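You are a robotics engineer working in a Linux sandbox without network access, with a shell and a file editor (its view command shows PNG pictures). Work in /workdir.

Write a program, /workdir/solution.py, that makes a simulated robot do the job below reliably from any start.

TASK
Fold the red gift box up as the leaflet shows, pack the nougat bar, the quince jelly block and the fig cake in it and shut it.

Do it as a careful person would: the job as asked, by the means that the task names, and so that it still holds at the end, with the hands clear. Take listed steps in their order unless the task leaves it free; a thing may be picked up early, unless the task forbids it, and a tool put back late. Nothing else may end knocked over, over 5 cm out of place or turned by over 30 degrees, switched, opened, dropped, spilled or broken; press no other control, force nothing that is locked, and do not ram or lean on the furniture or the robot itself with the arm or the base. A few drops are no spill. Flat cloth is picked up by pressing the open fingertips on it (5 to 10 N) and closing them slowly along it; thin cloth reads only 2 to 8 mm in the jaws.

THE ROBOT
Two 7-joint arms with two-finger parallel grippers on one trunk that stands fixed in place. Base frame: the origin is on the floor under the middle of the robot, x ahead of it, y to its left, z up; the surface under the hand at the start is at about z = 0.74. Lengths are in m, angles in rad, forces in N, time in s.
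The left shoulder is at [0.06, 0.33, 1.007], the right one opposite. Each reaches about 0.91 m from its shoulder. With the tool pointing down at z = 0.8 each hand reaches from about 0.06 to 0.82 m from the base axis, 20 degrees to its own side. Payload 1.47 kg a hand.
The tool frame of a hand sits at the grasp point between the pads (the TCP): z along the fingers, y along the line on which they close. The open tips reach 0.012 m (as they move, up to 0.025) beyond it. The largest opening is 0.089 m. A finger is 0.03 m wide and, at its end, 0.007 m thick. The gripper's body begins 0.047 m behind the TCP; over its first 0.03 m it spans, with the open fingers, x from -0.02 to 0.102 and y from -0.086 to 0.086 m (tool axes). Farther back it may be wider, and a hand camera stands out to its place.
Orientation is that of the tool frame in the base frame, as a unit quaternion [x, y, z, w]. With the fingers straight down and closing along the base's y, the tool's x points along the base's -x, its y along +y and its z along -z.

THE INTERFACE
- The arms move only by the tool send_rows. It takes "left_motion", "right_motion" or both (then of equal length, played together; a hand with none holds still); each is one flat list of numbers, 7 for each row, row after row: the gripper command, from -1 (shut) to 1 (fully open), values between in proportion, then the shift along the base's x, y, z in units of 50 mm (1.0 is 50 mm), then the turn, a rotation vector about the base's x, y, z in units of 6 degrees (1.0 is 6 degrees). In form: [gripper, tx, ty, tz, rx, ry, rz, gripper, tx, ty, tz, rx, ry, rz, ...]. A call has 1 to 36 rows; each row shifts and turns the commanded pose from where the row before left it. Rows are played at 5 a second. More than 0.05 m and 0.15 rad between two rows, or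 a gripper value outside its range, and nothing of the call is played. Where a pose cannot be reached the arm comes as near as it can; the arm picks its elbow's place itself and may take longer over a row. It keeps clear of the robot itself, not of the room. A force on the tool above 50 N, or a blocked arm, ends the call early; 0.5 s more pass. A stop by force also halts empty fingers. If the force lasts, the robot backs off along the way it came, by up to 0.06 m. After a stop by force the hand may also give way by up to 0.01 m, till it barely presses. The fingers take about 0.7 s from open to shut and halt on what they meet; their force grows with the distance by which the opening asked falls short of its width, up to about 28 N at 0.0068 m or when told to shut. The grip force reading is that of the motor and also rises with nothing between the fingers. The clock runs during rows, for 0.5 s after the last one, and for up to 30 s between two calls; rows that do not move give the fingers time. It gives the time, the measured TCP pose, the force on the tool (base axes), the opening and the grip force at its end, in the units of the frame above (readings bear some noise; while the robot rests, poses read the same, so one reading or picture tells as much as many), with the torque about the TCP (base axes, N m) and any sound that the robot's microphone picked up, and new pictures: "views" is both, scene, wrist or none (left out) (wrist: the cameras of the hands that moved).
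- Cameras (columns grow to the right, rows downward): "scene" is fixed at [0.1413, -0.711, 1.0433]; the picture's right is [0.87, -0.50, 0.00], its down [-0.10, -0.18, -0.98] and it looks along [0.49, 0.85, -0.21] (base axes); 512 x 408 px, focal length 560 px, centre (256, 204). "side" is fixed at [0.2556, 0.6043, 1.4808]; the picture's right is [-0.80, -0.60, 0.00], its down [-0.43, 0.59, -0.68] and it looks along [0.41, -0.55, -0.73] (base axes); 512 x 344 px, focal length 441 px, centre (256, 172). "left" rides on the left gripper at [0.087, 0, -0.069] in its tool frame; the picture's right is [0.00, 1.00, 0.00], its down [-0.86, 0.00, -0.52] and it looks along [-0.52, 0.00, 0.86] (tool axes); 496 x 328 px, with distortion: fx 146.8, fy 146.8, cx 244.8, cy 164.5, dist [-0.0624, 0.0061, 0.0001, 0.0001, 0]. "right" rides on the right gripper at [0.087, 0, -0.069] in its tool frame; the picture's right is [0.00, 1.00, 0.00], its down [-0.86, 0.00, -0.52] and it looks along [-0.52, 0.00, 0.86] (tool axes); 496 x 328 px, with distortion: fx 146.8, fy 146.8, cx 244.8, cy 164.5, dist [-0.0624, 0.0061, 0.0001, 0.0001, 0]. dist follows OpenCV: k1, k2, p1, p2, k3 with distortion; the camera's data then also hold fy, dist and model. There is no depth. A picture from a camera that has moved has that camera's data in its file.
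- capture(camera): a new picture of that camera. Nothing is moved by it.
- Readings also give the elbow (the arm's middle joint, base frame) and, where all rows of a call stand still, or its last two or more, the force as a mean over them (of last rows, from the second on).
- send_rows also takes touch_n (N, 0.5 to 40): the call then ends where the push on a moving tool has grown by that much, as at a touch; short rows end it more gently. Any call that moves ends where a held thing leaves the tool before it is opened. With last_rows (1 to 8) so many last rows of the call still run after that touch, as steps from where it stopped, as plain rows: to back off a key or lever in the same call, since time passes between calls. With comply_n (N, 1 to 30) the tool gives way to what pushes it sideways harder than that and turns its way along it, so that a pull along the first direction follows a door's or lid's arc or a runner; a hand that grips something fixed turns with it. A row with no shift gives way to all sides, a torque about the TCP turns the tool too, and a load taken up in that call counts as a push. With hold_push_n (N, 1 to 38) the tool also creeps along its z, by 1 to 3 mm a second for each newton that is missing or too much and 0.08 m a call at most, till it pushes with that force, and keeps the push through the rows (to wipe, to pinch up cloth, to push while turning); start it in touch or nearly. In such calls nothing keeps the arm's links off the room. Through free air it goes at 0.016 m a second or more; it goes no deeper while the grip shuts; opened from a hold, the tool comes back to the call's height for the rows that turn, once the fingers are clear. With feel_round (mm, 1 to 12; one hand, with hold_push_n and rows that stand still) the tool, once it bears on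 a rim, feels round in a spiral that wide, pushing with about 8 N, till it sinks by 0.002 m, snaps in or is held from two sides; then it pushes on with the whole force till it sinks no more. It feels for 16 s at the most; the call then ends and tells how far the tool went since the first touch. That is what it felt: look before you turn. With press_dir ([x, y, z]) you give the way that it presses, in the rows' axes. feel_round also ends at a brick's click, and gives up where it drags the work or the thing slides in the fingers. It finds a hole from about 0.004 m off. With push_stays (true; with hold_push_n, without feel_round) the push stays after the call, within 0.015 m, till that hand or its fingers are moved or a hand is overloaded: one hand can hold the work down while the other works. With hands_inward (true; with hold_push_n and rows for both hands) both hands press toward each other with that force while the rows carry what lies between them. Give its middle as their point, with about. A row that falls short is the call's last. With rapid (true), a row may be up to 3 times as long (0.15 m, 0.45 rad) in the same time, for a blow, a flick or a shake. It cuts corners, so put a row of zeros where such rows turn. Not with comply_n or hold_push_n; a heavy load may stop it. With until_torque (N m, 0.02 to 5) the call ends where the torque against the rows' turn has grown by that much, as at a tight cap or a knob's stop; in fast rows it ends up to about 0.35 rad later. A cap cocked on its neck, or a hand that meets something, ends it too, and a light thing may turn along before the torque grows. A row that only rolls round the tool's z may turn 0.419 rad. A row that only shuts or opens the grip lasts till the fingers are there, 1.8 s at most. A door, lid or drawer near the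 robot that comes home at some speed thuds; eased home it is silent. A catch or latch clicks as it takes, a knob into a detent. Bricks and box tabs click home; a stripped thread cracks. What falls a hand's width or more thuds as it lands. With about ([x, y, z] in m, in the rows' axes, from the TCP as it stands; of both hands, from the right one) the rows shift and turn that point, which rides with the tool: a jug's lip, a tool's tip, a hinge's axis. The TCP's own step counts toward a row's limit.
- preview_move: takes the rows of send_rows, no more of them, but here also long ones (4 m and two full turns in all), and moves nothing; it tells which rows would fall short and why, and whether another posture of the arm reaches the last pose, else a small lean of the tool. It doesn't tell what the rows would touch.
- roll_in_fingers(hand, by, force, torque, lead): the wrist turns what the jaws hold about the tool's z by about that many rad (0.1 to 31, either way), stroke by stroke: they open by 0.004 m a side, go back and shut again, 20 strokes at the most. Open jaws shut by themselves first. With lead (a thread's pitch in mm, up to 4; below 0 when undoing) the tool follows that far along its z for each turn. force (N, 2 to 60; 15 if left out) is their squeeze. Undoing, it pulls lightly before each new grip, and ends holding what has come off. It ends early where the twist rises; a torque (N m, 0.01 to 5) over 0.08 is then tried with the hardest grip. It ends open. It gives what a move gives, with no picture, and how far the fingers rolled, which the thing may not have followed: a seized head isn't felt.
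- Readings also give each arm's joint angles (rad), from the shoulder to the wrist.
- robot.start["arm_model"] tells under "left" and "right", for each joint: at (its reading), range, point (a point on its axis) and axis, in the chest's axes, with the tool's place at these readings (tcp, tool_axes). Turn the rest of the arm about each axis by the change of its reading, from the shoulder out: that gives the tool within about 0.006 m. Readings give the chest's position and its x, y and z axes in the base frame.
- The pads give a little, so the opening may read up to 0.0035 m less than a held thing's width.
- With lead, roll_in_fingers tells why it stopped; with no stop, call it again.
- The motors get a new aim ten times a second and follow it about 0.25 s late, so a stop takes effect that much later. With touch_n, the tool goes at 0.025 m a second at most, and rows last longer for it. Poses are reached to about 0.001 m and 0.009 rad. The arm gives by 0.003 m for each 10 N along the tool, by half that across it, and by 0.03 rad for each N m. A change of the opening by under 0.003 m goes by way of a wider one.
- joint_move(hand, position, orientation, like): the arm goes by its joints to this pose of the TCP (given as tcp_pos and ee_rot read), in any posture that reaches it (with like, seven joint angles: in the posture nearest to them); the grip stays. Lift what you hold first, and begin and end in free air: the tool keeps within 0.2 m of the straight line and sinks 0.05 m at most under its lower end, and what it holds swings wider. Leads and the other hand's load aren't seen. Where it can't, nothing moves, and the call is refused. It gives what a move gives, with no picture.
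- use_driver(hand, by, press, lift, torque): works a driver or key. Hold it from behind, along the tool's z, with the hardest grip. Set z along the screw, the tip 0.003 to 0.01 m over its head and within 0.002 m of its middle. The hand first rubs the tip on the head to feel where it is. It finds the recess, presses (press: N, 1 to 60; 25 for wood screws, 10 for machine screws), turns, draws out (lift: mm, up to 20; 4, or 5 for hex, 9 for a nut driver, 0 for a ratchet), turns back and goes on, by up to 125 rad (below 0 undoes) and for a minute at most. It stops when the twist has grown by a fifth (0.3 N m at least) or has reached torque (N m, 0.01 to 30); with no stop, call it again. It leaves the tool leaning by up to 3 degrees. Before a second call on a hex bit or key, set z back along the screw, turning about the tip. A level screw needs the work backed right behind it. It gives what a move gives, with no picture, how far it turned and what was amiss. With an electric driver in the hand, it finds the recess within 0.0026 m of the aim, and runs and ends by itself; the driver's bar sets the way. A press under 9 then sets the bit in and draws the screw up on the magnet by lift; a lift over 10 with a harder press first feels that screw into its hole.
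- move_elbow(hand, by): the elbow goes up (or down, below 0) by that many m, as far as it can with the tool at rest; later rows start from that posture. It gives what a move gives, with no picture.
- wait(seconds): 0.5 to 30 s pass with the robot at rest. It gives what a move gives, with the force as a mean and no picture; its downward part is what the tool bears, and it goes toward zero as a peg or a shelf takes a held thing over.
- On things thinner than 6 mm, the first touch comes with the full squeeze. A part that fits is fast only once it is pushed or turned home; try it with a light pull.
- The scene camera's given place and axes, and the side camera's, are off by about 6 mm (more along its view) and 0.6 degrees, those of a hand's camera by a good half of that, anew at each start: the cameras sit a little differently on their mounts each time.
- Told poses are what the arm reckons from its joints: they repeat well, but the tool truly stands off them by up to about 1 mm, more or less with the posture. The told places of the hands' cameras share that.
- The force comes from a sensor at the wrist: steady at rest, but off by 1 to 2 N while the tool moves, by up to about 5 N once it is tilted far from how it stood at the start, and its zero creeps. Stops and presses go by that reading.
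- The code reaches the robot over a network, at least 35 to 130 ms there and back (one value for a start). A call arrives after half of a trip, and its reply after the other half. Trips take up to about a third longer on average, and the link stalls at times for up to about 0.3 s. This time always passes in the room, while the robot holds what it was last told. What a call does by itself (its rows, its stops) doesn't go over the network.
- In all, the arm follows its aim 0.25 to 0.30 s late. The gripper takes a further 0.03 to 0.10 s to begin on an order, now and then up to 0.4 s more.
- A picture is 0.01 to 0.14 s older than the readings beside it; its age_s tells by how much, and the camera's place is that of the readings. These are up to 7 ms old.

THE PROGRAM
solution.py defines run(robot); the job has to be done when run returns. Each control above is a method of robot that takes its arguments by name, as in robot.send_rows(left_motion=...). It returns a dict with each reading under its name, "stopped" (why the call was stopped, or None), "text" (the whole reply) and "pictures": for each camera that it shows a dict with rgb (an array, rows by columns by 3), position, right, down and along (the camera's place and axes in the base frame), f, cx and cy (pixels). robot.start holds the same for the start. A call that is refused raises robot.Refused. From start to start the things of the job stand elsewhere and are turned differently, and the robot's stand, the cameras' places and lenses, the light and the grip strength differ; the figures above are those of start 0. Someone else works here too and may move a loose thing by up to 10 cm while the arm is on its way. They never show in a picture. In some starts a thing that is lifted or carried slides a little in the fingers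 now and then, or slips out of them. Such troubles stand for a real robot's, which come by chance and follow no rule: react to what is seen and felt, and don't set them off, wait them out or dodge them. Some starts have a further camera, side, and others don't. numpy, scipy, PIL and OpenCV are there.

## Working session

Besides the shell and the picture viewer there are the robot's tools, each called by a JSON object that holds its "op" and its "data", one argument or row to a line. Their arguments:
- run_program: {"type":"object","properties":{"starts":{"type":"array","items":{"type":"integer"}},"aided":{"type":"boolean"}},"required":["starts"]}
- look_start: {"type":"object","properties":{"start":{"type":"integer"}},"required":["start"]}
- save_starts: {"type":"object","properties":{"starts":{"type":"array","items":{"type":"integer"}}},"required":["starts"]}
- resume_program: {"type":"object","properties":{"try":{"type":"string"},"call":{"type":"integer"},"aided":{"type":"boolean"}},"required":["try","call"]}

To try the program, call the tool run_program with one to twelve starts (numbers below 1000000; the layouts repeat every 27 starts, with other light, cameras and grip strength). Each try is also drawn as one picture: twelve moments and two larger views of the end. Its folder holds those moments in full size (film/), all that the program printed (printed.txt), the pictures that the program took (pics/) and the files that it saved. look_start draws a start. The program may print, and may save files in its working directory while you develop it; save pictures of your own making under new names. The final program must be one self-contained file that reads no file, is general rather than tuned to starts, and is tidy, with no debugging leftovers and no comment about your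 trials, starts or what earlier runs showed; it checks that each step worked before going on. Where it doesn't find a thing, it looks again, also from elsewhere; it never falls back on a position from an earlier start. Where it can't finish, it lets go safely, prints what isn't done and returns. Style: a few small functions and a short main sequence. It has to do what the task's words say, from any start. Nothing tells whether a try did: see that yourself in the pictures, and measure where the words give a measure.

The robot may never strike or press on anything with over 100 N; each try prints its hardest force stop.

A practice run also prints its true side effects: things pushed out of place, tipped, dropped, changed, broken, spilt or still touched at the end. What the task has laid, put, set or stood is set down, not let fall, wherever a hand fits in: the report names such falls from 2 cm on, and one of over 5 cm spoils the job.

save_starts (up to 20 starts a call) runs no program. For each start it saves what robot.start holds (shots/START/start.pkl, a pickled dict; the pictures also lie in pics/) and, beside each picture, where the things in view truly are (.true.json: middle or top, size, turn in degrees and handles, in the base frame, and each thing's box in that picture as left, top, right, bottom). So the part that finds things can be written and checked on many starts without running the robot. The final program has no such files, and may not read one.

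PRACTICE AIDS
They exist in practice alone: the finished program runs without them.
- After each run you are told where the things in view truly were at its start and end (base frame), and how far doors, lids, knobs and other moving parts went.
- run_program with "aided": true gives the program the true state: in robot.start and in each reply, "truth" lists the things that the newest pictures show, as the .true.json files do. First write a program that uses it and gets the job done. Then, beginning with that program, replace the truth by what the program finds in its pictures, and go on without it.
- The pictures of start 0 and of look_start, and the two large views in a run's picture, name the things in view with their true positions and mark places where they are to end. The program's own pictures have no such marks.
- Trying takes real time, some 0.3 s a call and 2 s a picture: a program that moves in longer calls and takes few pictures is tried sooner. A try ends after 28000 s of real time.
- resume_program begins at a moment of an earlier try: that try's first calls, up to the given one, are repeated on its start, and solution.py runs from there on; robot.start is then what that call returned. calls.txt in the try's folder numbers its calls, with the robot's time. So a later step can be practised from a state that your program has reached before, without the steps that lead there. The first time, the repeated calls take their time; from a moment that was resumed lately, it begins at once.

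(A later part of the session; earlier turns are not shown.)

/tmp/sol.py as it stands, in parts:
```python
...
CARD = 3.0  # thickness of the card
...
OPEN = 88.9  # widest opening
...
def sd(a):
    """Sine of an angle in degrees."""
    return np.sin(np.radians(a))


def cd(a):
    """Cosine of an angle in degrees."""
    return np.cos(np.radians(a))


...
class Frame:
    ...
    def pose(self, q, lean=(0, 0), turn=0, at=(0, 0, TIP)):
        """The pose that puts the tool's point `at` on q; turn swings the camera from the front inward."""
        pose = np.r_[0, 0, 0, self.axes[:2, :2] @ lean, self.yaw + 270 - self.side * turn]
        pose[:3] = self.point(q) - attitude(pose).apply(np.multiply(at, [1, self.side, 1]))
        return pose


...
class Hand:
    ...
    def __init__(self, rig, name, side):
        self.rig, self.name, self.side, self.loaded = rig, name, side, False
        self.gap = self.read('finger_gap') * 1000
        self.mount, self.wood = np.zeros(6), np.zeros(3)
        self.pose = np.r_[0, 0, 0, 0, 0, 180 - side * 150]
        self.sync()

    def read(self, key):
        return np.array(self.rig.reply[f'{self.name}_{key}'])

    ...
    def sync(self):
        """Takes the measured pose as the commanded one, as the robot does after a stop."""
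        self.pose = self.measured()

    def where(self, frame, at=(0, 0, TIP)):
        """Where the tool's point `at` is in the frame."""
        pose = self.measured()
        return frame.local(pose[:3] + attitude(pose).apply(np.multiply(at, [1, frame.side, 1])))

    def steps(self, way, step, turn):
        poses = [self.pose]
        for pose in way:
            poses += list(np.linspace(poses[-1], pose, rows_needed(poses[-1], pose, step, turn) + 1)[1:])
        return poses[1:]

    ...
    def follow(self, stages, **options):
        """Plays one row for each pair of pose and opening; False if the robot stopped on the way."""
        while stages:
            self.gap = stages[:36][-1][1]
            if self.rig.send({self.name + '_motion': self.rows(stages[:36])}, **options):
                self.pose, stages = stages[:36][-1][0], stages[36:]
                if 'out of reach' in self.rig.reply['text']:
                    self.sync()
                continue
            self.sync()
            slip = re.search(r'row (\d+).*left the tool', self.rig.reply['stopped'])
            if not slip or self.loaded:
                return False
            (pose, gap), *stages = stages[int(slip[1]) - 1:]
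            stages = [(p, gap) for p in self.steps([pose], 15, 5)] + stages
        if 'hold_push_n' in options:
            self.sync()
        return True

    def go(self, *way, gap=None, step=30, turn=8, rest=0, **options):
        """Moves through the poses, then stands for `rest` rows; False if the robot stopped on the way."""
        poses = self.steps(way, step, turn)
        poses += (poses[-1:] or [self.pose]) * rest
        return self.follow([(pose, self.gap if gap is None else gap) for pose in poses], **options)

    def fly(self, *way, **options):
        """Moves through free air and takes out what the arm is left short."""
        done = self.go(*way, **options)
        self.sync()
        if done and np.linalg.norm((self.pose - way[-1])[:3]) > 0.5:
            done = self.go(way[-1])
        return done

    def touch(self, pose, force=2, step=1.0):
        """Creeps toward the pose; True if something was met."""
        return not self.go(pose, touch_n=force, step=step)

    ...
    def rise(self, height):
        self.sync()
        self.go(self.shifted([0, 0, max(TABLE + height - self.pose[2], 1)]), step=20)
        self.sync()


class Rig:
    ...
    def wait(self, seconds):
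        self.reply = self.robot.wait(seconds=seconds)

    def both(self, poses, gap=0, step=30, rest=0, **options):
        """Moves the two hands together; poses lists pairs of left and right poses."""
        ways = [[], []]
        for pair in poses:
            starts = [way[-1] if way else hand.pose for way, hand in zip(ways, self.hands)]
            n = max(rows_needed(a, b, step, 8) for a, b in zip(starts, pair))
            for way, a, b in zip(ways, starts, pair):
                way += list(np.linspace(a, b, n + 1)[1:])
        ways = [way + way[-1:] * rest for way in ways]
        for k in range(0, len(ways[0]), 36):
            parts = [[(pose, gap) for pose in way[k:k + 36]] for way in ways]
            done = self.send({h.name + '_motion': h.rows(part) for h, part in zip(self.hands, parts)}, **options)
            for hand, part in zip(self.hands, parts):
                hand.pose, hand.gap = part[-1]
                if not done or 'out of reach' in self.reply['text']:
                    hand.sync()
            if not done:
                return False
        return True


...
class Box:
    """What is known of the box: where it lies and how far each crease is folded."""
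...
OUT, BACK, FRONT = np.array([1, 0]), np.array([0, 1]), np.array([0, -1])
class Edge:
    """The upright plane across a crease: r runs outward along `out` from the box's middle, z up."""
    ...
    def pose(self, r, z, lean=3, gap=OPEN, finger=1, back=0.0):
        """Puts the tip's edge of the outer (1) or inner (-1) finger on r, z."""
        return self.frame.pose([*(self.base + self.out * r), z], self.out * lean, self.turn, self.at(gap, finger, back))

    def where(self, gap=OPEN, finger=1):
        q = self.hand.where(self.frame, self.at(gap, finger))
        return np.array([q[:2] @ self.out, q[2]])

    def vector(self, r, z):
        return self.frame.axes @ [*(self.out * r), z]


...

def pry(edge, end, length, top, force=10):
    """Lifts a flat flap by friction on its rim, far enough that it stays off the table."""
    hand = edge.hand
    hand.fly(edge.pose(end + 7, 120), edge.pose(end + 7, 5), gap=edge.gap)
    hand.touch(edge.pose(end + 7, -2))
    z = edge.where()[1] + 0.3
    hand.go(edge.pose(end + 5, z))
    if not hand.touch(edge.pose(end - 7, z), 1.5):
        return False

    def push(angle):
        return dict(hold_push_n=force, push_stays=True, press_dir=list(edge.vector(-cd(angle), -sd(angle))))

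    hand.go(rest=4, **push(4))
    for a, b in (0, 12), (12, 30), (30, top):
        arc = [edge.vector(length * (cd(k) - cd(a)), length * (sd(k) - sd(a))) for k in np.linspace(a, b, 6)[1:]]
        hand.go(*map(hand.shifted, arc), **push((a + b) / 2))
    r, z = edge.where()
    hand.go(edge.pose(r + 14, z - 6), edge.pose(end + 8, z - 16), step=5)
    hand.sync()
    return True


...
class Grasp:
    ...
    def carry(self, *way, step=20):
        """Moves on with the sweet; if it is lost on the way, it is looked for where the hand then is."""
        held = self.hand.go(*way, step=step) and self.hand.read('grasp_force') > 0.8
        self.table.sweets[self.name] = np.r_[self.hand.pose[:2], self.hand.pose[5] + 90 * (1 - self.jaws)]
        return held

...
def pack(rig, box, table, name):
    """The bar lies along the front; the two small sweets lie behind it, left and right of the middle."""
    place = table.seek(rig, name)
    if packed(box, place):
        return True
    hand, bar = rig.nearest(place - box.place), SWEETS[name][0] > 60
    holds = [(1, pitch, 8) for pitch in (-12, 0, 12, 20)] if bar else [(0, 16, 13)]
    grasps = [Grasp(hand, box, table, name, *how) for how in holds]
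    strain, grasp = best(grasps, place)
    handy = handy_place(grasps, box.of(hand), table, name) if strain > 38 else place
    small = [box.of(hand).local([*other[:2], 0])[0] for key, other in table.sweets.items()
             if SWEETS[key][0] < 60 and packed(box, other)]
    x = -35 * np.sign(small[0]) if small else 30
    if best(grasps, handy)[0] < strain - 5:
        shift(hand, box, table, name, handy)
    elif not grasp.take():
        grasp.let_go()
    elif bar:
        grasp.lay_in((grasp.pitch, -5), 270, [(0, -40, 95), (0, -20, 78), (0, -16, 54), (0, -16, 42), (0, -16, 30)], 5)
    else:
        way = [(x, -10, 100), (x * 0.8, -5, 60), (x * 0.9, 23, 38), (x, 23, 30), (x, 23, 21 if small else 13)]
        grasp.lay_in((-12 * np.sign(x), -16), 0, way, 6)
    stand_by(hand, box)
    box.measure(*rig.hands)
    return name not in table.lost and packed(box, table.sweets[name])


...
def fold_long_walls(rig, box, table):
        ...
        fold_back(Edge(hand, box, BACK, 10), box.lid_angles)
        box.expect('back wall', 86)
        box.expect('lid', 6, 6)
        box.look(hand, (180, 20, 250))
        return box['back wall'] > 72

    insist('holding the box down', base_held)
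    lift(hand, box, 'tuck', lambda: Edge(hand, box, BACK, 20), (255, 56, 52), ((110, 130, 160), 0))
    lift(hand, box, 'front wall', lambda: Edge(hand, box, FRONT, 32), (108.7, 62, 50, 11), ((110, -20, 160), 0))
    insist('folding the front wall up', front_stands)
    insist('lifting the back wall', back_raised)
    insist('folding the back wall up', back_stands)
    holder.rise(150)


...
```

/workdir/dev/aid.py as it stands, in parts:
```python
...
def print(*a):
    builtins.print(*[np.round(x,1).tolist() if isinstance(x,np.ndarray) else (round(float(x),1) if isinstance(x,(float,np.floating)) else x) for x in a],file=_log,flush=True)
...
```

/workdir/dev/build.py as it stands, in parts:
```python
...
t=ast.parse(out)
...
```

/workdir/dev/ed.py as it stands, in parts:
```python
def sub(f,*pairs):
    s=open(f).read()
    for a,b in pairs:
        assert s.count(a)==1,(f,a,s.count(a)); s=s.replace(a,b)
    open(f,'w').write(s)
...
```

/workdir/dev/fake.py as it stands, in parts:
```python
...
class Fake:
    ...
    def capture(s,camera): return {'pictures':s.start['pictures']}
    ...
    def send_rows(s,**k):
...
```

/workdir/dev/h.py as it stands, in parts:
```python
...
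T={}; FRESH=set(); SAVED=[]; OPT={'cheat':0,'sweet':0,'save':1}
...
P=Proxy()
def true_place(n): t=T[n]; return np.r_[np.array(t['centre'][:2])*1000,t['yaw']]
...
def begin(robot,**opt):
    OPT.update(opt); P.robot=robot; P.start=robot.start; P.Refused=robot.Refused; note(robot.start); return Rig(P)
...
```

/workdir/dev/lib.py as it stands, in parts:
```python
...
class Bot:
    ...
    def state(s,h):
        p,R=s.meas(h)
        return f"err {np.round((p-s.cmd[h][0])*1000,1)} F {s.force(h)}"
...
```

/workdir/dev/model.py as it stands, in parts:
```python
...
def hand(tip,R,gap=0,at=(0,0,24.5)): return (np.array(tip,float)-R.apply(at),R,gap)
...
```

View /workdir/view/a.png

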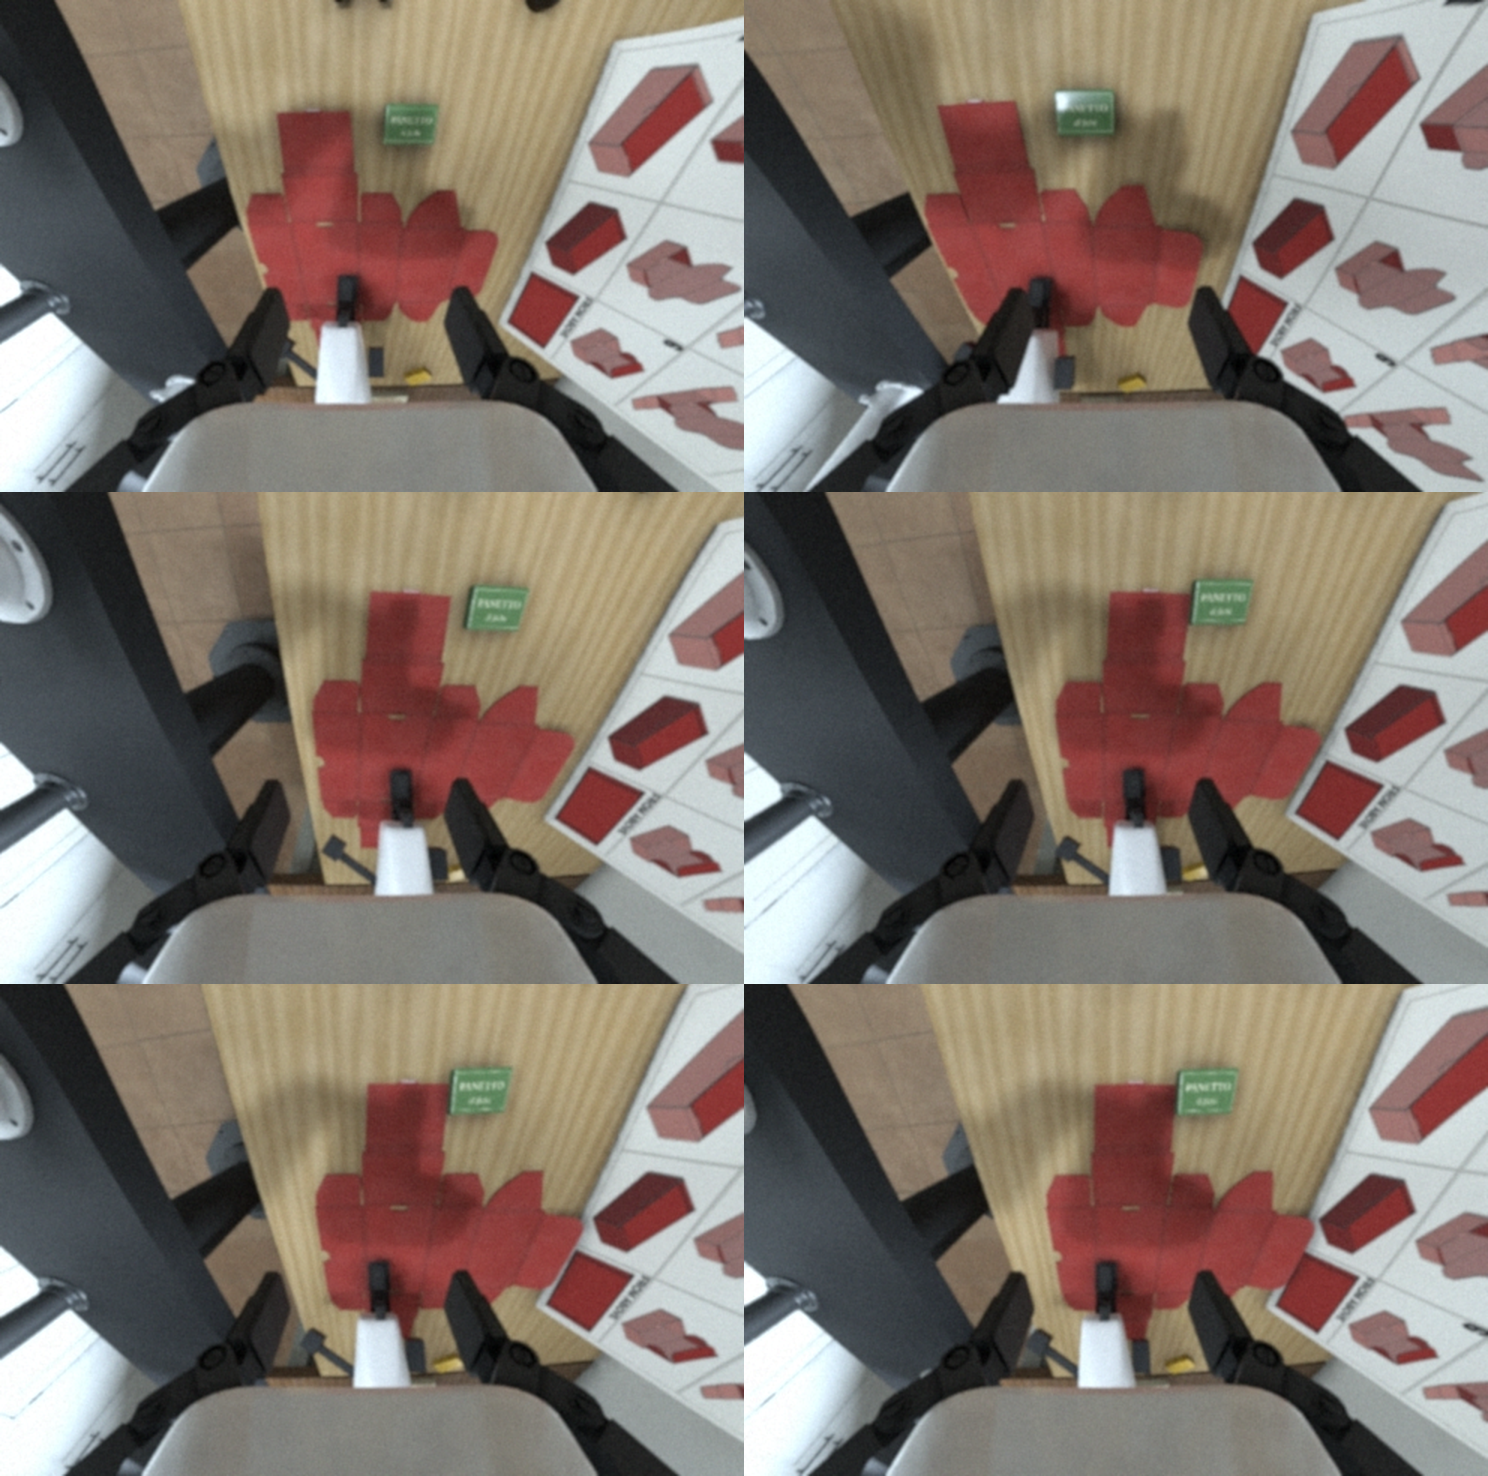

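```bash
cd /workdir; grep -h STOP runs/05[5-9]*/log.txt runs/060*/log.txt | grep -v 'left the tool' | cut -c1-220 | head -8; grep -h felt runs/05[89]*/log.txt runs/060*/log.txt | tr '\n' ' '; cat > solution.py <<'E'
import numpy as np
def run(robot):
    def show(r): print(r.get('stopped'), r['left_tcp_pos'], r['left_wrist_force'], r['right_tcp_pos'], r['right_wrist_force'], [t['centre'] for t in r.get('truth') or [] if t['name']=='red gift box'])
    show(robot.start); print(robot.start['text'][:400])
    show(robot.wait(seconds=1))
    show(robot.send_rows(left_motion=[1,0,0,.3,0,0,0],views='scene'))
    show(robot.send_rows(right_motion=[-1,0,0,0,0,0,0]*4,hold_push_n=30,push_stays=True,press_dir=[0,0,-1]))
E
```

```text
[263] STOP stopped in row 3 (right hand): the force on the tool passed its limit at 56 N (the readings are from after the [-1.6, 0.8, 0.5] [-1.6, -2.7, 6.8]
[277] STOP stopped in row 3 (right hand): the force on the tool passed its limit at 55 N (the readings are from after the [-0.5, -0.1, -0.7] [-0.4, -1.3, 3.6]
[280] STOP stopped in row 3 (right hand): the force on the tool passed its limit at 53 N (the readings are from after the [-1.5, 0.7, -1.2] [-0.1, -0.8, 3.2]
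[290] STOP stopped in row 3 (right hand): the force on the tool passed its limit at 54 N (the readings are from after the [-0.8, -0.3, -0.9] [-0.1, -1.2, 3.2]
[293] STOP stopped in row 3 (right hand): the force on the tool passed its limit at 52 N (the readings are from after the [-0.9, 0.1, -0.9] [-0.8, -1.5, 3.5]
[296] STOP stopped in row 3 (right hand): the force on the tool passed its limit at 54 N (the readings are from after the [-0.4, -1.2, -0.9] [-0.9, -0.8, 4.4]
[445] STOP stopped in row 2 (left hand): the force on the tool passed its limit at 62 N (the readings are from after the  [-1.0, -1.3, 5.9] [-0.1, -0.4, -0.9]
[447] STOP stopped in row 3 (left hand): the force on the tool passed its limit at 50 N (the readings are from after the  [-0.7, 0.1, 1.0] [-0.1, -0.4, -0.6]
[44] felt -0.2 -2.0 [45] felt -1.1 -1.4 [44] felt -1.0 -1.2 [64] felt -1.2 -0.6 [44] felt -0.7 -1.1 [58] felt -1.0 -1.2 [43] felt -1.3 -1.4 [58] felt -1.1 -1.4 [45] felt -1.1 -1.0 [24] felt -1.2 -1.2 
```

{"op": "resume_program", "data": {
  "try": "062_start149",
  "call": 101,
  "aided": true
}}

```text
start 149: the program ran to its end; ended at 161 s after 3 calls; force stops 0; side effects: gift box is still touched; picture: runs/063_start149/film.png
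truly, at the start (base frame, m): red gift box middle [0.452, -0.033, 0.741], turned -106.0 degrees; nougat bar middle [0.457, -0.281, 0.748], turned 173.0 degrees; red gift box inside top [0.455, -0.034, 0.743], turned -106.0 degrees; quince jelly block middle [0.647, -0.242, 0.748], turned 34.0 degrees; fig cake middle [0.561, 0.255, 0.748], turned -20.0 degrees; long peg middle [0.569, -0.45, 0.798], turned 90.0 degrees; long peg middle [0.569, -0.486, 0.798], turned 90.0 degrees; short peg middle [0.521, -0.45, 0.778], turned 90.0 degrees; red gift box right lid wing middle [0.573, -0.166, 0.741], turned to 0.0 degrees (shut 90.0, open 0.0); short peg middle [0.521, -0.486, 0.778], turned 90.0 degrees; red gift box right back ear middle [0.497, -0.15, 0.741], turned to 0.0 degrees (shut 90.0, open 0.0); long peg middle [0.569, -0.522, 0.798], turned 90.0 degrees; red gift box left inner wall middle [0.502, 0.144, 0.741], turned to -0.0 degrees (shut 90.0, open 0.0); red gift box left wall top middle [0.493, 0.111, 0.741], turned to -0.0 degrees (shut 90.0, open 0.0); red gift box left front ear middle [0.406, 0.085, 0.741], turned to -0.0 degrees (shut 90.0, open 0.0); red gift box left outer wall middle [0.483, 0.078, 0.741], turned to -0.0 degrees (shut 90.0, open 0.0)
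truly, at the end (base frame, m): red gift box middle [0.468, 0.069, 0.741], turned -89.0 degrees; nougat bar middle [0.578, -0.346, 0.748], turned 180.0 degrees; red gift box inside top [0.472, 0.069, 0.743], turned -89.0 degrees; quince jelly block middle [0.647, -0.242, 0.748], turned 34.0 degrees; fig cake middle [0.577, 0.27, 0.748], turned 0.0 degrees; red gift box front wall middle [0.39, 0.068, 0.742], turned to 0.1 degrees (shut 90.0, open 0.0); red gift box back wall middle [0.546, 0.07, 0.741], turned to 0.0 degrees (shut 90.0, open 0.0); red gift box left front ear middle [0.391, 0.168, 0.742], turned to 0.0 degrees (shut 90.0, open 0.0); red gift box right back ear middle [0.546, -0.03, 0.742], turned to 0.1 degrees (shut 90.0, open 0.0); red gift box right outer wall middle [0.469, -0.046, 0.742], turned to 0.1 degrees (shut 90.0, open 0.0); red gift box left outer wall middle [0.467, 0.184, 0.742], turned to 0.0 degrees (shut 90.0, open 0.0); red gift box right wall top middle [0.47, -0.081, 0.742], turned to 0.0 degrees (shut 90.0, open 0.0); red gift box lid middle [0.623, 0.07, 0.742], turned to 0.3 degrees (shut 90.0, open 0.0); red gift box right front ear middle [0.393, -0.032, 0.742], turned to 0.0 degrees (shut 90.0, open 0.0); red gift box left back ear middle [0.544, 0.17, 0.742], turned to 0.0 degrees (shut 90.0, open 0.0); red gift box left wall top middle [0.467, 0.219, 0.742], turned to 0.0 degrees (shut 90.0, open 0.0)
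truly, parts that move: red gift box right lid wing turns from 90 (shut) to 0 (open) degrees: 0 at the start, 0 to 0 on the way, 0 at the end; red gift box right back ear turns from 90 (shut) to 0 (open) degrees: 0 at the start, 0 to 0.1 on the way, 0.1 at the end; red gift box left inner wall turns from 90 (shut) to 0 (open) degrees: -0 at the start, -0 to -0 on the way, 0 at the end; red gift box left wall top turns from 90 (shut) to 0 (open) degrees: -0 at the start, -0 to -0 on the way, 0 at the end; red gift box left front ear turns from 90 (shut) to 0 (open) degrees: -0 at the start, -0 to -0 on the way, 0 at the end; red gift box left outer wall turns from 90 (shut) to 0 (open) degrees: -0 at the start, -0 to -0 on the way, 0 at the end; red gift box back wall turns from 90 (shut) to 0 (open) degrees: -0 at the start, -0 to 1 on the way, 0 at the end; red gift box right outer wall turns from 90 (shut) to 0 (open) degrees: -0 at the start, -0 to 0.1 on the way, 0.1 at the end
None [0.3983, 0.0986, 0.7543] [0.5, 0.9, 1.7] [0.4971, 0.0435, 0.764] [-1.8, -1.0, 30.8] [[0.468, 0.069, 0.741]]
t: 156.3
left_tcp_pos: [0.3983, 0.0986, 0.7543]
left_ee_rot: [0.702, 0.711, 0.018, 0.018]
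left_wrist_force: [0.5, 0.9, 1.7]
left_ft_torque: [0.0, 0.05, -0.04]
left_finger_gap: 0.089
left_grasp_force: 0.5
left_joint angles: [0.374, 0.232, 0.213, 2.503, -0.208, 0.379, 2.354]
left_elbow: [0.165, 0.2771, 1.28]
right_tcp_pos: [0.4971, 0.0435, 0.764]
right_ee_rot: [-0.002, 0.941, 0.339, 0.009]
right_wri
None [0.3979, 0.0985, 0.7542] [-0.1, 0.8, 1.8] [0.4971, 0.0435, 0.764] [-1.6, -0.9, 30.7] [[0.468, 0.069, 0.741]]
None [0.3993, 0.0981, 0.7688] [-0.3, -0.2, -0.3] [0.4971, 0.0435, 0.764] [-1.8, -1.2, 30.8] [[0.468, 0.069, 0.741]]
None [0.399, 0.0981, 0.769] [-0.1, -0.1, 0.0] [0.4971, 0.0435, 0.764] [-1.8, -0.9, 30.8] [[0.468, 0.069, 0.741]]
```

```bash
cd /workdir; cat > solution.py <<'E'
import sys; sys.path.insert(0,'/workdir/dev')
from h import *
def run(robot):
    rig=begin(robot); hand=rig.left
    hand.pose[5]=450; hand.sync(); rig.right.pose[5]=180; rig.right.sync(); rig.right.gap=0; hand.gap=OPEN
    box=Box.__new__(Box); box.state=np.r_[468,69,-89,np.zeros(16)]; edge=Edge(hand,box,FRONT,32)
    print(hand.pose,edge.pose(113.7,0))
    send=rig.send
    def s(m,**o):
        r=send(m,**o); keep=rig.reply; P.capture(camera='side')
        print(P.n,keep['t'],(keep['stopped'] or '')[:70],edge.where().round(1),hand.read('wrist_force'),'holder',rig.right.read('tcp_pos'),rig.right.read('wrist_force'),T['red gift box']['centre'],T['front wall']['now']); return r
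    rig.send=s
    end,length,top,force=108.7,62,50,11
    print(edge.where()); z=-1.7
    hand.touch(edge.pose(end - 7, z), 1.5)
    def push(angle):
        return dict(hold_push_n=force, push_stays=True, press_dir=list(edge.vector(-cd(angle), -sd(angle))))
    hand.go(rest=4, **push(4))
    for a, b in (0, 12), (12, 30), (30, top):
        arc = [edge.vector(length * (cd(k) - cd(a)), length * (sd(k) - sd(a))) for k in np.linspace(a, b, 6)[1:]]
        hand.go(*map(hand.shifted, arc), **push((a + b) / 2))
    r, z = edge.where()
    hand.go(edge.pose(r + 14, z - 6), edge.pose(end + 8, z - 16), step=5)
    hand.rise(110)
    box.state[:3]=true_place('red gift box'); edge=Edge(hand,box,FRONT,32)
    pry(edge,end,length,top,force)
E
```

```text
(no output)
```

{"op": "resume_program", "data": {
  "try": "062_start149",
  "call": 101,
  "aided": true
}}

```text
start 149: the program ran to its end; ended at 185 s after 34 calls; force stops 0; side effects: gift box is still touched; picture: runs/064_start149/film.png
truly, at the start (base frame, m): red gift box middle [0.452, -0.033, 0.741], turned -106.0 degrees; nougat bar middle [0.457, -0.281, 0.748], turned 173.0 degrees; red gift box inside top [0.455, -0.034, 0.743], turned -106.0 degrees; quince jelly block middle [0.647, -0.242, 0.748], turned 34.0 degrees; fig cake middle [0.561, 0.255, 0.748], turned -20.0 degrees; long peg middle [0.569, -0.45, 0.798], turned 90.0 degrees; long peg middle [0.569, -0.486, 0.798], turned 90.0 degrees; short peg middle [0.521, -0.45, 0.778], turned 90.0 degrees; red gift box right lid wing middle [0.573, -0.166, 0.741], turned to 0.0 degrees (shut 90.0, open 0.0); short peg middle [0.521, -0.486, 0.778], turned 90.0 degrees; red gift box right back ear middle [0.497, -0.15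, 0.741], turned to 0.0 degrees (shut 90.0, open 0.0); long peg middle [0.569, -0.522, 0.798], turned 90.0 degrees; red gift box left inner wall middle [0.502, 0.144, 0.741], turned to -0.0 degrees (shut 90.0, open 0.0); red gift box left wall top middle [0.493, 0.111, 0.741], turned to -0.0 degrees (shut 90.0, open 0.0); red gift box left front ear middle [0.406, 0.085, 0.741], turned to -0.0 degrees (shut 90.0, open 0.0); red gift box left outer wall middle [0.483, 0.078, 0.741], turned to -0.0 degrees (shut 90.0, open 0.0)
truly, at the end (base frame, m): red gift box middle [0.471, 0.069, 0.741], turned -91.0 degrees; red gift box inside top [0.475, 0.069, 0.743], turned -91.0 degrees; quince jelly block middle [0.647, -0.242, 0.748], turned 34.0 degrees; fig cake middle [0.577, 0.27, 0.748], turned 0.0 degrees; red gift box front wall middle [0.399, 0.07, 0.759], turned to 34.6 degrees (shut 90.0, open 0.0); red gift box back wall middle [0.549, 0.068, 0.742], turned to 0.1 degrees (shut 90.0, open 0.0); red gift box left front ear middle [0.401, 0.17, 0.759], turned to 0.0 degrees (shut 90.0, open 0.0); red gift box right back ear middle [0.546, -0.032, 0.742], turned to 0.1 degrees (shut 90.0, open 0.0); red gift box right outer wall middle [0.469, -0.046, 0.742], turned to 0.3 degrees (shut 90.0, open 0.0); red gift box left outer wall middle [0.472, 0.184, 0.742], turned to 0.1 degrees (shut 90.0, open 0.0); red gift box right front ear middle [0.399, -0.03, 0.759], turned to 0.6 degrees (shut 90.0, open 0.0); red gift box lid middle [0.625, 0.067, 0.742], turned to 0.2 degrees (shut 90.0, open 0.0); red gift box left back ear middle [0.549, 0.168, 0.742], turned to 0.1 degrees (shut 90.0, open 0.0); red gift box left wall top middle [0.473, 0.219, 0.742], turned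 to -0.0 degrees (shut 90.0, open 0.0); red gift box right lid wing middle [0.623, -0.028, 0.742], turned to 0.0 degrees (shut 90.0, open 0.0); red gift box right inner wall middle [0.469, -0.115, 0.742], turned to -0.0 degrees (shut 90.0, open 0.0)
truly, parts that move: red gift box right lid wing turns from 90 (shut) to 0 (open) degrees: 0 at the start, 0 to 0 on the way, 0 at the end; red gift box right back ear turns from 90 (shut) to 0 (open) degrees: 0 at the start, 0 to 0.1 on the way, 0.1 at the end; red gift box left inner wall turns from 90 (shut) to 0 (open) degrees: -0 at the start, -0 to -0 on the way, -0 at the end; red gift box left wall top turns from 90 (shut) to 0 (open) degrees: -0 at the start, -0 to -0 on the way, -0 at the end; red gift box left front ear turns from 90 (shut) to 0 (open) degrees: -0 at the start, -0 to -0 on the way, 0 at the end; red gift box left outer wall turns from 90 (shut) to 0 (open) degrees: -0 at the start, -0 to 0.1 on the way, 0.1 at the end; red gift box front wall turns from 90 (shut) to 0 (open) degrees: 0.1 at the start, -0 to 72.4 on the way, 34.6 at the end; red gift box back wall turns from 90 (shut) to 0 (open) degrees: 0 at the start, 0 to 0.1 on the way, 0.1 at the end
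[ 3.98300000e+02  9.86000000e+01  7.54300000e+02 -2.91878032e+00
 -1.85909575e-02  4.50729873e+02] [ 3.97541301e+02  9.97750133e+01  7.53774103e+02 -2.99954309e+00
 -5.23572193e-02  4.51000000e+02]
[112.98093762   0.58798456]
2 157.0 stopped in row 1 (left hand): the force on the tool changed by as much [113.4   0.6] [0.1 0.9 1.9] holder [0.4971 0.0435 0.764 ] [-1.7 -0.8 30.8] [0.468, 0.069, 0.741] 0.1
4 158.5  [108.6   1.1] [-5.3  0.8  6.7] holder [0.4973 0.0433 0.764 ] [-1.3 -1.1 30.5] [0.469, 0.069, 0.741] -0.0
6 160.1  [106.6   8.9] [-9.4  0.8 -0.8] holder [0.4981 0.0434 0.7639] [-0.5 -0.3 29.9] [0.469, 0.069, 0.741] 7.0
8 161.8  [99.8 26.8] [-12.7   1.7   1.3] holder [0.4989 0.0434 0.7639] [ 0.8  0.3 29.6] [0.471, 0.069, 0.741] 24.1
10 163.4  [84.5 47.5] [-10.7   3.3   6.1] holder [0.499  0.0434 0.7639] [ 1.2  0.3 29.4] [0.471, 0.069, 0.741] 47.5
12 166.6  [110.4  31.5] [-0.4  0.   0.1] holder [0.4991 0.0433 0.7639] [ 0.8 -0.3 30.2] [0.471, 0.069, 0.741] 19.6
14 168.1  [110.4  95.5] [ 0.   0.2 -0.5] holder [0.4991 0.0433 0.7639] [ 1.  -0.3 29.9] [0.471, 0.069, 0.741] 19.6
16 169.8  [115.    5.2] [-0.4 -0.2 -0.1] holder [0.4991 0.0433 0.7639] [ 0.4 -0.1 30.2] [0.471, 0.069, 0.741] 19.6
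18 170.6  [116.6   5.2] [-0.1  0.1 -0.4] holder [0.4991 0.0433 0.7639] [ 0.8 -0.1 29.6] [0.471, 0.069, 0.741] 19.6
20 172.6 stopped in row 7 (left hand): the force on the tool changed by as much [116.4   1.1] [-0.2 -0.5 -0.2] holder [0.499  0.0433 0.7639] [ 0.6 -0.3 29.8] [0.471, 0.069, 0.741] 19.6
22 173.4  [113.5   1.1] [-0.2  0.  -0.1] holder [0.499  0.0433 0.7639] [ 0.3 -0.7 30. ] [0.471, 0.069, 0.741] 19.6
24 175.9 stopped in row 9 (left hand): the force on the tool changed by as much [106.3   0.8] [-0.2 -0.1 -0.3] holder [0.499  0.0433 0.7639] [ 0.6 -0.4 29.8] [0.471, 0.069, 0.741] 19.6
26 177.4  [105.7   0.8] [-12.    1.    5.1] holder [0.4991 0.0432 0.7639] [ 1.2 -0.2 29.4] [0.471, 0.069, 0.741] 19.5
28 179.0  [99.8 12.7] [-5.9  1.8  1.1] holder [0.4992 0.0432 0.7639] [ 0.9 -0.5 29.7] [0.471, 0.069, 0.741] 31.7
30 180.7  [86.7 28.6] [-4.8  0.7  0.1] holder [0.4992 0.0432 0.7639] [ 0.8 -0.5 29.9] [0.471, 0.069, 0.741] 50.3
32 182.3  [66.1 40.7] [-2.7  0.7 -1.4] holder [0.4992 0.0431 0.7639] [ 1.1 -0.5 29.9] [0.471, 0.069, 0.741] 72.4
34 185.3  [113.7  25. ] [ 0.  -0.2 -0.3] holder [0.4992 0.0431 0.7639] [ 1.  -0.6 30.1] [0.471, 0.069, 0.741] 34.6
```

```bash
cd /workdir; python3 - <<'E'
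s=open('solution.py').read()
a=s.index("    print(edge.where()); z=-1.7"); b=s.index("    box.state[:3]=true_place")
s=s[:a]+"    print(rig.right.read('tcp_pos'),rig.right.read('wrist_force'),rig.right.read('finger_gap'),T['red gift box']['centre'])\n"+s[b:]
s=s.replace("    print(hand.pose,edge.pose(113.7,0))\n","")
open('solution.py','w').write(s)
E
```

```text
(no output)
```

{"op": "resume_program", "data": {
  "try": "062_start149",
  "call": 110,
  "aided": true
}}

```text
start 149: the program ran to its end; ended at 190 s after 20 calls; force stops 1, the hardest at 50 N; side effects: gift box is still touched; picture: runs/065_start149/film.png
truly, at the start (base frame, m): red gift box middle [0.452, -0.033, 0.741], turned -106.0 degrees; nougat bar middle [0.457, -0.281, 0.748], turned 173.0 degrees; red gift box inside top [0.455, -0.034, 0.743], turned -106.0 degrees; quince jelly block middle [0.647, -0.242, 0.748], turned 34.0 degrees; fig cake middle [0.561, 0.255, 0.748], turned -20.0 degrees; long peg middle [0.569, -0.45, 0.798], turned 90.0 degrees; long peg middle [0.569, -0.486, 0.798], turned 90.0 degrees; short peg middle [0.521, -0.45, 0.778], turned 90.0 degrees; red gift box right lid wing middle [0.573, -0.166, 0.741], turned to 0.0 degrees (shut 90.0, open 0.0); short peg middle [0.521, -0.486, 0.778], turned 90.0 degrees; red gift box right back ear middle [0.497, -0.15, 0.741], turned to 0.0 degrees (shut 90.0, open 0.0); long peg middle [0.569, -0.522, 0.798], turned 90.0 degrees; red gift box left inner wall middle [0.502, 0.144, 0.741], turned to -0.0 degrees (shut 90.0, open 0.0); red gift box left wall top middle [0.493, 0.111, 0.741], turned to -0.0 degrees (shut 90.0, open 0.0); red gift box left front ear middle [0.406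, 0.085, 0.741], turned to -0.0 degrees (shut 90.0, open 0.0); red gift box left outer wall middle [0.483, 0.078, 0.741], turned to -0.0 degrees (shut 90.0, open 0.0)
truly, at the end (base frame, m): red gift box middle [0.505, 0.067, 0.741], turned -93.0 degrees; red gift box inside top [0.509, 0.067, 0.743], turned -93.0 degrees; quince jelly block middle [0.647, -0.242, 0.748], turned 34.0 degrees; fig cake middle [0.583, 0.271, 0.748], turned 0.0 degrees; red gift box front wall middle [0.427, 0.07, 0.742], turned to 0.7 degrees (shut 90.0, open 0.0); red gift box left front ear middle [0.433, 0.17, 0.742], turned to 0.1 degrees (shut 90.0, open 0.0); red gift box back wall middle [0.583, 0.063, 0.742], turned to 0.0 degrees (shut 90.0, open 0.0); red gift box right outer wall middle [0.5, -0.048, 0.741], turned to 0.0 degrees (shut 90.0, open 0.0); red gift box right front ear middle [0.424, -0.03, 0.742], turned to 0.1 degrees (shut 90.0, open 0.0); red gift box right back ear middle [0.577, -0.037, 0.742], turned to 0.3 degrees (shut 90.0, open 0.0); red gift box left outer wall middle [0.51, 0.182, 0.742], turned to 0.0 degrees (shut 90.0, open 0.0); red gift box left back ear middle [0.586, 0.163, 0.742], turned to 0.1 degrees (shut 90.0, open 0.0); red gift box left wall top middle [0.512, 0.216, 0.742], turned to -0.0 degrees (shut 90.0, open 0.0); red gift box right inner wall middle [0.497, -0.117, 0.742], turned to 0.0 degrees (shut 90.0, open 0.0); red gift box lid middle [0.659, 0.06, 0.742], turned to -0.0 degrees (shut 90.0, open 0.0); red gift box right lid wing middle [0.654, -0.035, 0.742], turned to 0.0 degrees (shut 90.0, open 0.0)
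truly, parts that move: red gift box right lid wing turns from 90 (shut) to 0 (open) degrees: 0 at the start, 0 to 0 on the way, 0 at the end; red gift box right back ear turns from 90 (shut) to 0 (open) degrees: 0 at the start, 0 to 0.3 on the way, 0.3 at the end; red gift box left inner wall turns from 90 (shut) to 0 (open) degrees: -0 at the start, -0 to -0 on the way, -0 at the end; red gift box left wall top turns from 90 (shut) to 0 (open) degrees: -0 at the start, -0 to -0 on the way, -0 at the end; red gift box left front ear turns from 90 (shut) to 0 (open) degrees: -0 at the start, -0 to 0.1 on the way, 0.1 at the end; red gift box left outer wall turns from 90 (shut) to 0 (open) degrees: -0 at the start, -0 to 0.1 on the way, 0 at the end; red gift box front wall turns from 90 (shut) to 0 (open) degrees: 0.1 at the start, 0 to 5.9 on the way, 0.7 at the end; red gift box back wall turns from 90 (shut) to 0 (open) degrees: 0 at the start, 0 to 1.3 on the way, 0 at the end
[0.4979 0.0431 0.7648] [-0.5 -2.7  3.7] 0.0 [0.485, 0.067, 0.741]
2 172.9  [115.3   4.6] [-0.2 -0.1  0.2] holder [0.4979 0.0432 0.7648] [-0.5 -2.7  3.7] [0.485, 0.068, 0.741] 0.0
4 173.8  [116.1   4.6] [-0.4  0.   0. ] holder [0.4979 0.0433 0.7648] [-0.3 -2.2  3.6] [0.485, 0.068, 0.741] 0.0
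6 175.8 stopped in row 7 (left hand): the force on the tool changed by as much [116.1   0.8] [-0.1  0.1  0.4] holder [0.4979 0.0432 0.7651] [ 0.  -1.7  2.1] [0.485, 0.068, 0.741] 0.0
8 176.7  [114.    1.1] [-0.3  0.3  0.1] holder [0.4978 0.0432 0.7651] [-0.3 -1.8  1.8] [0.485, 0.068, 0.741] 0.0
10 178.8 stopped in row 8 (left hand): the force on the tool changed by as much [108.    0.8] [-0.1 -0.4  0.3] holder [0.4981 0.0429 0.7653] [-0.6 -1.8  1.2] [0.487, 0.067, 0.741] 0.0
12 180.3  [94.9  0.8] [-2.4 -0.4  1.9] holder [0.4981 0.0428 0.7653] [-0.7 -1.8  1.5] [0.499, 0.066, 0.741] 0.0
14 181.9  [74.  10.7] [ 0.1 -0.1 -0.6] holder [0.4981 0.0429 0.7653] [-0.3 -1.6  1.2] [0.505, 0.067, 0.741] 0.7
16 183.7  [45.1 21.4] [-0.1 -0.5 -0.5] holder [0.4981 0.0428 0.7653] [-0.7 -1.9  1.1] [0.505, 0.067, 0.741] 0.7
18 185.3  [16.8 27. ] [ 0.  -0.5 -0.5] holder [0.4981 0.0428 0.7653] [-0.5 -1.9  1.2] [0.505, 0.067, 0.741] 0.7
20 190.4  [114.9   8.1] [ 0.  -0.2 -0.4] holder [0.4981 0.0428 0.7653] [-1.1 -1.8  1. ] [0.505, 0.067, 0.741] 0.7
```

```bash
cd /workdir; for s in 112 118 119 121; do echo "## $s"; awk '/== pack_sweets/,/== fold_lid/' runs/060_start$s/log.txt | grep -v '^\[[0-9]*\] pack' | grep -B1 -A3 'laid \[[23]' | cut -c1-110; done
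```

```text
## 112
[422] l [455, 69, -91] err [-0.6, -1.0, -0.3] 0.91 lid=-0(3) rbe=89(92) lwt=90 liw=90 
[424] laid [28.0, 21.2, 14.6] [0.3, 0.4, 0.4]
[427] spot qui [476.0, 39.0, 88.0] [9.2, 0.5, 19.5]
[435] lr [455, 70, -91] err [-1.7, -0.3, -0.3] 0.79 lid=6 rbe=92 lwt=83(90) liw=96(90) 
[440] spot fig [539.0, 357.0, -6.0] [-0.5, -0.5, 1.2]
--
[455] r [455, 70, -91] err [-0.7, 0.7, -0.3] 0.86 lid=-0(7) rwt=90 riw=90 lbe=89(94) lwt=83(90) liw=96(90) 
[457] laid [32.8, 24.9, 21.2] [-0.4, -1.1, 0.2]
[460] spot fig [481.0, 107.0, 89.0] [3.8, 1.2, -2.8]
[468] lr [455, 72, -91] err [-1.3, 0.1, -0.2] 0.81 lid=8 rwt=86(90) riw=93(90) lbe=94 lwt=83(90) liw=96(90) 
[468] == fold_lid_flaps 910.6
## 118
[409] STOP stopped in row 9 (right hand): the held thing left the tool; the commanded pose is now the measured
[409] laid [29.2, 23.4, 15.2] [-0.6, 0.1, -1.2]
[412] spot qui [479.0, 36.0, 88.0] [8.0, 2.4, 2.2]
[420] lr [454, 69, -92] err [1.2, -0.2, -0.7] 0.85 lid=4 rbe=92 lfe=89(92) lwt=86(90) liw=94(90) 
[426] spot fig [658.0, 319.0, -33.0] [1.5, 1.0, 0.5]
--
[440] r [454, 69, -92] err [1.5, 1.4, -0.4] 0.94 lid=-0(3) rwt=90 lbe=89(94) 
[442] laid [35.7, 23.7, 21.6] [-0.3, 0.3, 0.5]
[445] spot fig [479.0, 109.0, -91.0] [11.0, 2.6, 5.1]
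[453] lr [455, 74, -91] err [-0.0, -0.9, -0.3] 0.88 rwt=86(90) 
[453] == fold_lid_flaps 888.2
## 119
[437] l [458, -66, -87] err [0.4, -3.1, 0.2] 0.87 lid=-0(2) rbe=89(93) lfe=92 lwt=90 liw=90 
[439] laid [29.7, 22.5, 14.2] [0.7, 0.5, 0.6]
[442] spot qui [484.0, -99.0, -88.0] [8.5, 2.2, 0.4]
[450] lr [458, -66, -87] err [0.8, -1.8, -0.5] 0.84 lid=3 rbe=93 lfe=89(92) lwt=93(90) liw=87(90) 
[456] spot fig [715.0, 246.0, 27.0] [1.2, 0.2, 3.2]
--
[471] r [458, -66, -87] err [1.0, 0.5, -0.3] 0.94 lid=-0(3) rwt=90 riw=90 lbe=89(92) 
[473] laid [35.1, 25.1, 22.3] [0.3, 0.2, 0.2]
[476] spot fig [481.0, -26.0, 95.0] [11.4, 1.2, 3.7]
[484] lr [459, -63, -87] err [1.3, -1.3, -0.1] 0.82 lid=3 rwt=85(90) 
[484] == fold_lid_flaps 941.4
## 121
[448] l [458, -69, -89] err [-2.5, -2.0, -1.7] 0.92 front=88(92) rbe=89(93) lfe=85 lwt=90 liw=90 
[450] laid [30.7, 23.9, 14.2] [-0.1, -0.8, 1.8]
[453] spot qui [478.0, -102.0, -92.0] [10.1, -2.0, -15.2]
[461] lr [458, -69, -89] err [-1.8, -0.5, -0.2] 0.88 front=91 lid=4 rbe=93 lfe=89(84) lwt=86(90) liw=94(90) 
[467] spot fig [589.0, 143.0, -176.0] [-0.8, -0.2, -0.5]
--
[480] r [458, -69, -89] err [-0.4, 1.4, -0.5] 0.91 front=88(91) lid=-0(4) rwt=90 riw=90 lfe=89(84) lbe=89(92) 
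[482] laid [35.6, 23.9, 21.4] [-0.3, 0.4, 0.0]
[485] spot fig [481.0, -29.0, 92.0] [-0.9, 0.4, -4.0]
[493] lr [458, -65, -89] err [-0.8, 0.1, 0.1] 0.95 front=91 lid=3 rwt=85(90) lfe=89(84) 
[493] == fold_lid_flaps 944.4
```

```bash
cd /workdir; python3 - <<'E'
import sys; sys.path.insert(0,'dev')
from ed import *
sub('src/steps.py',('''def pry(edge, end, length, top, force=10):
    """Lifts a flat flap by friction on its rim, far enough that it stays off the table."""
    hand = edge.hand
    hand.fly(edge.pose(end + 7, 120), edge.pose(end + 7, 5), gap=edge.gap)
    hand.touch(edge.pose(end + 7, -2))
    z = edge.where()[1] + 0.3
    hand.go(edge.pose(end + 5, z))
''','''def pry(edge, end, length, top, force=10, on_card=False):
    """Lifts a flat flap by friction on its rim, far enough that it stays off the table.
    The height is felt on the table beside the rim, or on the card where the rim may lie at the table's edge."""
    hand, (r, level) = edge.hand, (end - 10, CARD) if on_card else (end + 7, 0)
    hand.fly(edge.pose(r, 120), edge.pose(r, level + 5), gap=edge.gap)
    hand.touch(edge.pose(r, level - 2))
    z = edge.where()[1] - level + 0.3
    if on_card:
        hand.go(edge.pose(r, z + 6), edge.pose(end + 6, z + 6))
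    hand.go(edge.pose(end + 5, z))
'''))
sub('src/main.py',("(108.7, 62, 50, 11)","(108.7, 62, 50, 11, True)"))
sub('src/core.py',('''self.rig, self.name, self.side, self.loaded = rig, name, side, False''','''self.rig, self.name, self.side, self.loaded, self.push = rig, name, side, False, None'''),
('''        while stages:
            self.gap =''','''        self.push = None
        while stages:
            self.gap ='''),
('''            if not slip or self.loaded:
                return False
''','''            if not slip or self.loaded:
                self.other.keep_pushing()
                return False
'''),
('''        if 'hold_push_n' in options:
            self.sync()
        return True
''','''        if 'hold_push_n' in options:
            self.push = options
            self.sync()
        return True

    def keep_pushing(self):
        """Renews the push with which the hand holds the box, as an overload of either hand ends it."""
        if self.push and np.linalg.norm(self.read('wrist_force')) < self.push['hold_push_n'] / 2:
            self.sync()
            self.go(rest=4, **self.push)
'''),
("                hand.pose, hand.gap = part[-1]\n","                (hand.pose, hand.gap), hand.push = part[-1], None\n"))
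sub('src/carry.py',("x = -35 * np.sign(small[0])","x = -34 * np.sign(small[0])"),("(x, 23, 30), (x, 23, 21 if small else 13)]","(x, 23, 33), (x, 23, 29 if small else 13)]"))
E
grep -n 'hold_push_n' src/*.py | grep -v push_stays; python3 dev/build.py /tmp/sol.py; python3 dev/fake.py 14 16 | cut -c1-200
```

```text
src/core.py:151:        if 'hold_push_n' in options:
src/core.py:158:        if self.push and np.linalg.norm(self.read('wrist_force')) < self.push['hold_push_n'] / 2:
unused []
twice set()
1566 lines; long []
14 [ 452  -33 -106] 983 421 {'back_raised': 708, 'fold_back': 707} 353 nr2 qr5 fl5
16 [520  89 -84] 973 410 {'back_raised': 701, 'fold_back': 701} 353 nr0 qr15 fl14
```

```bash
cd /workdir; cp /tmp/sol.py solution.py; cp solution.py dev/bak/sol066.py; cp -r src dev/bak/src066; grep -c 'LOG\|PEEK\|workdir' solution.py
```

```text
0
```

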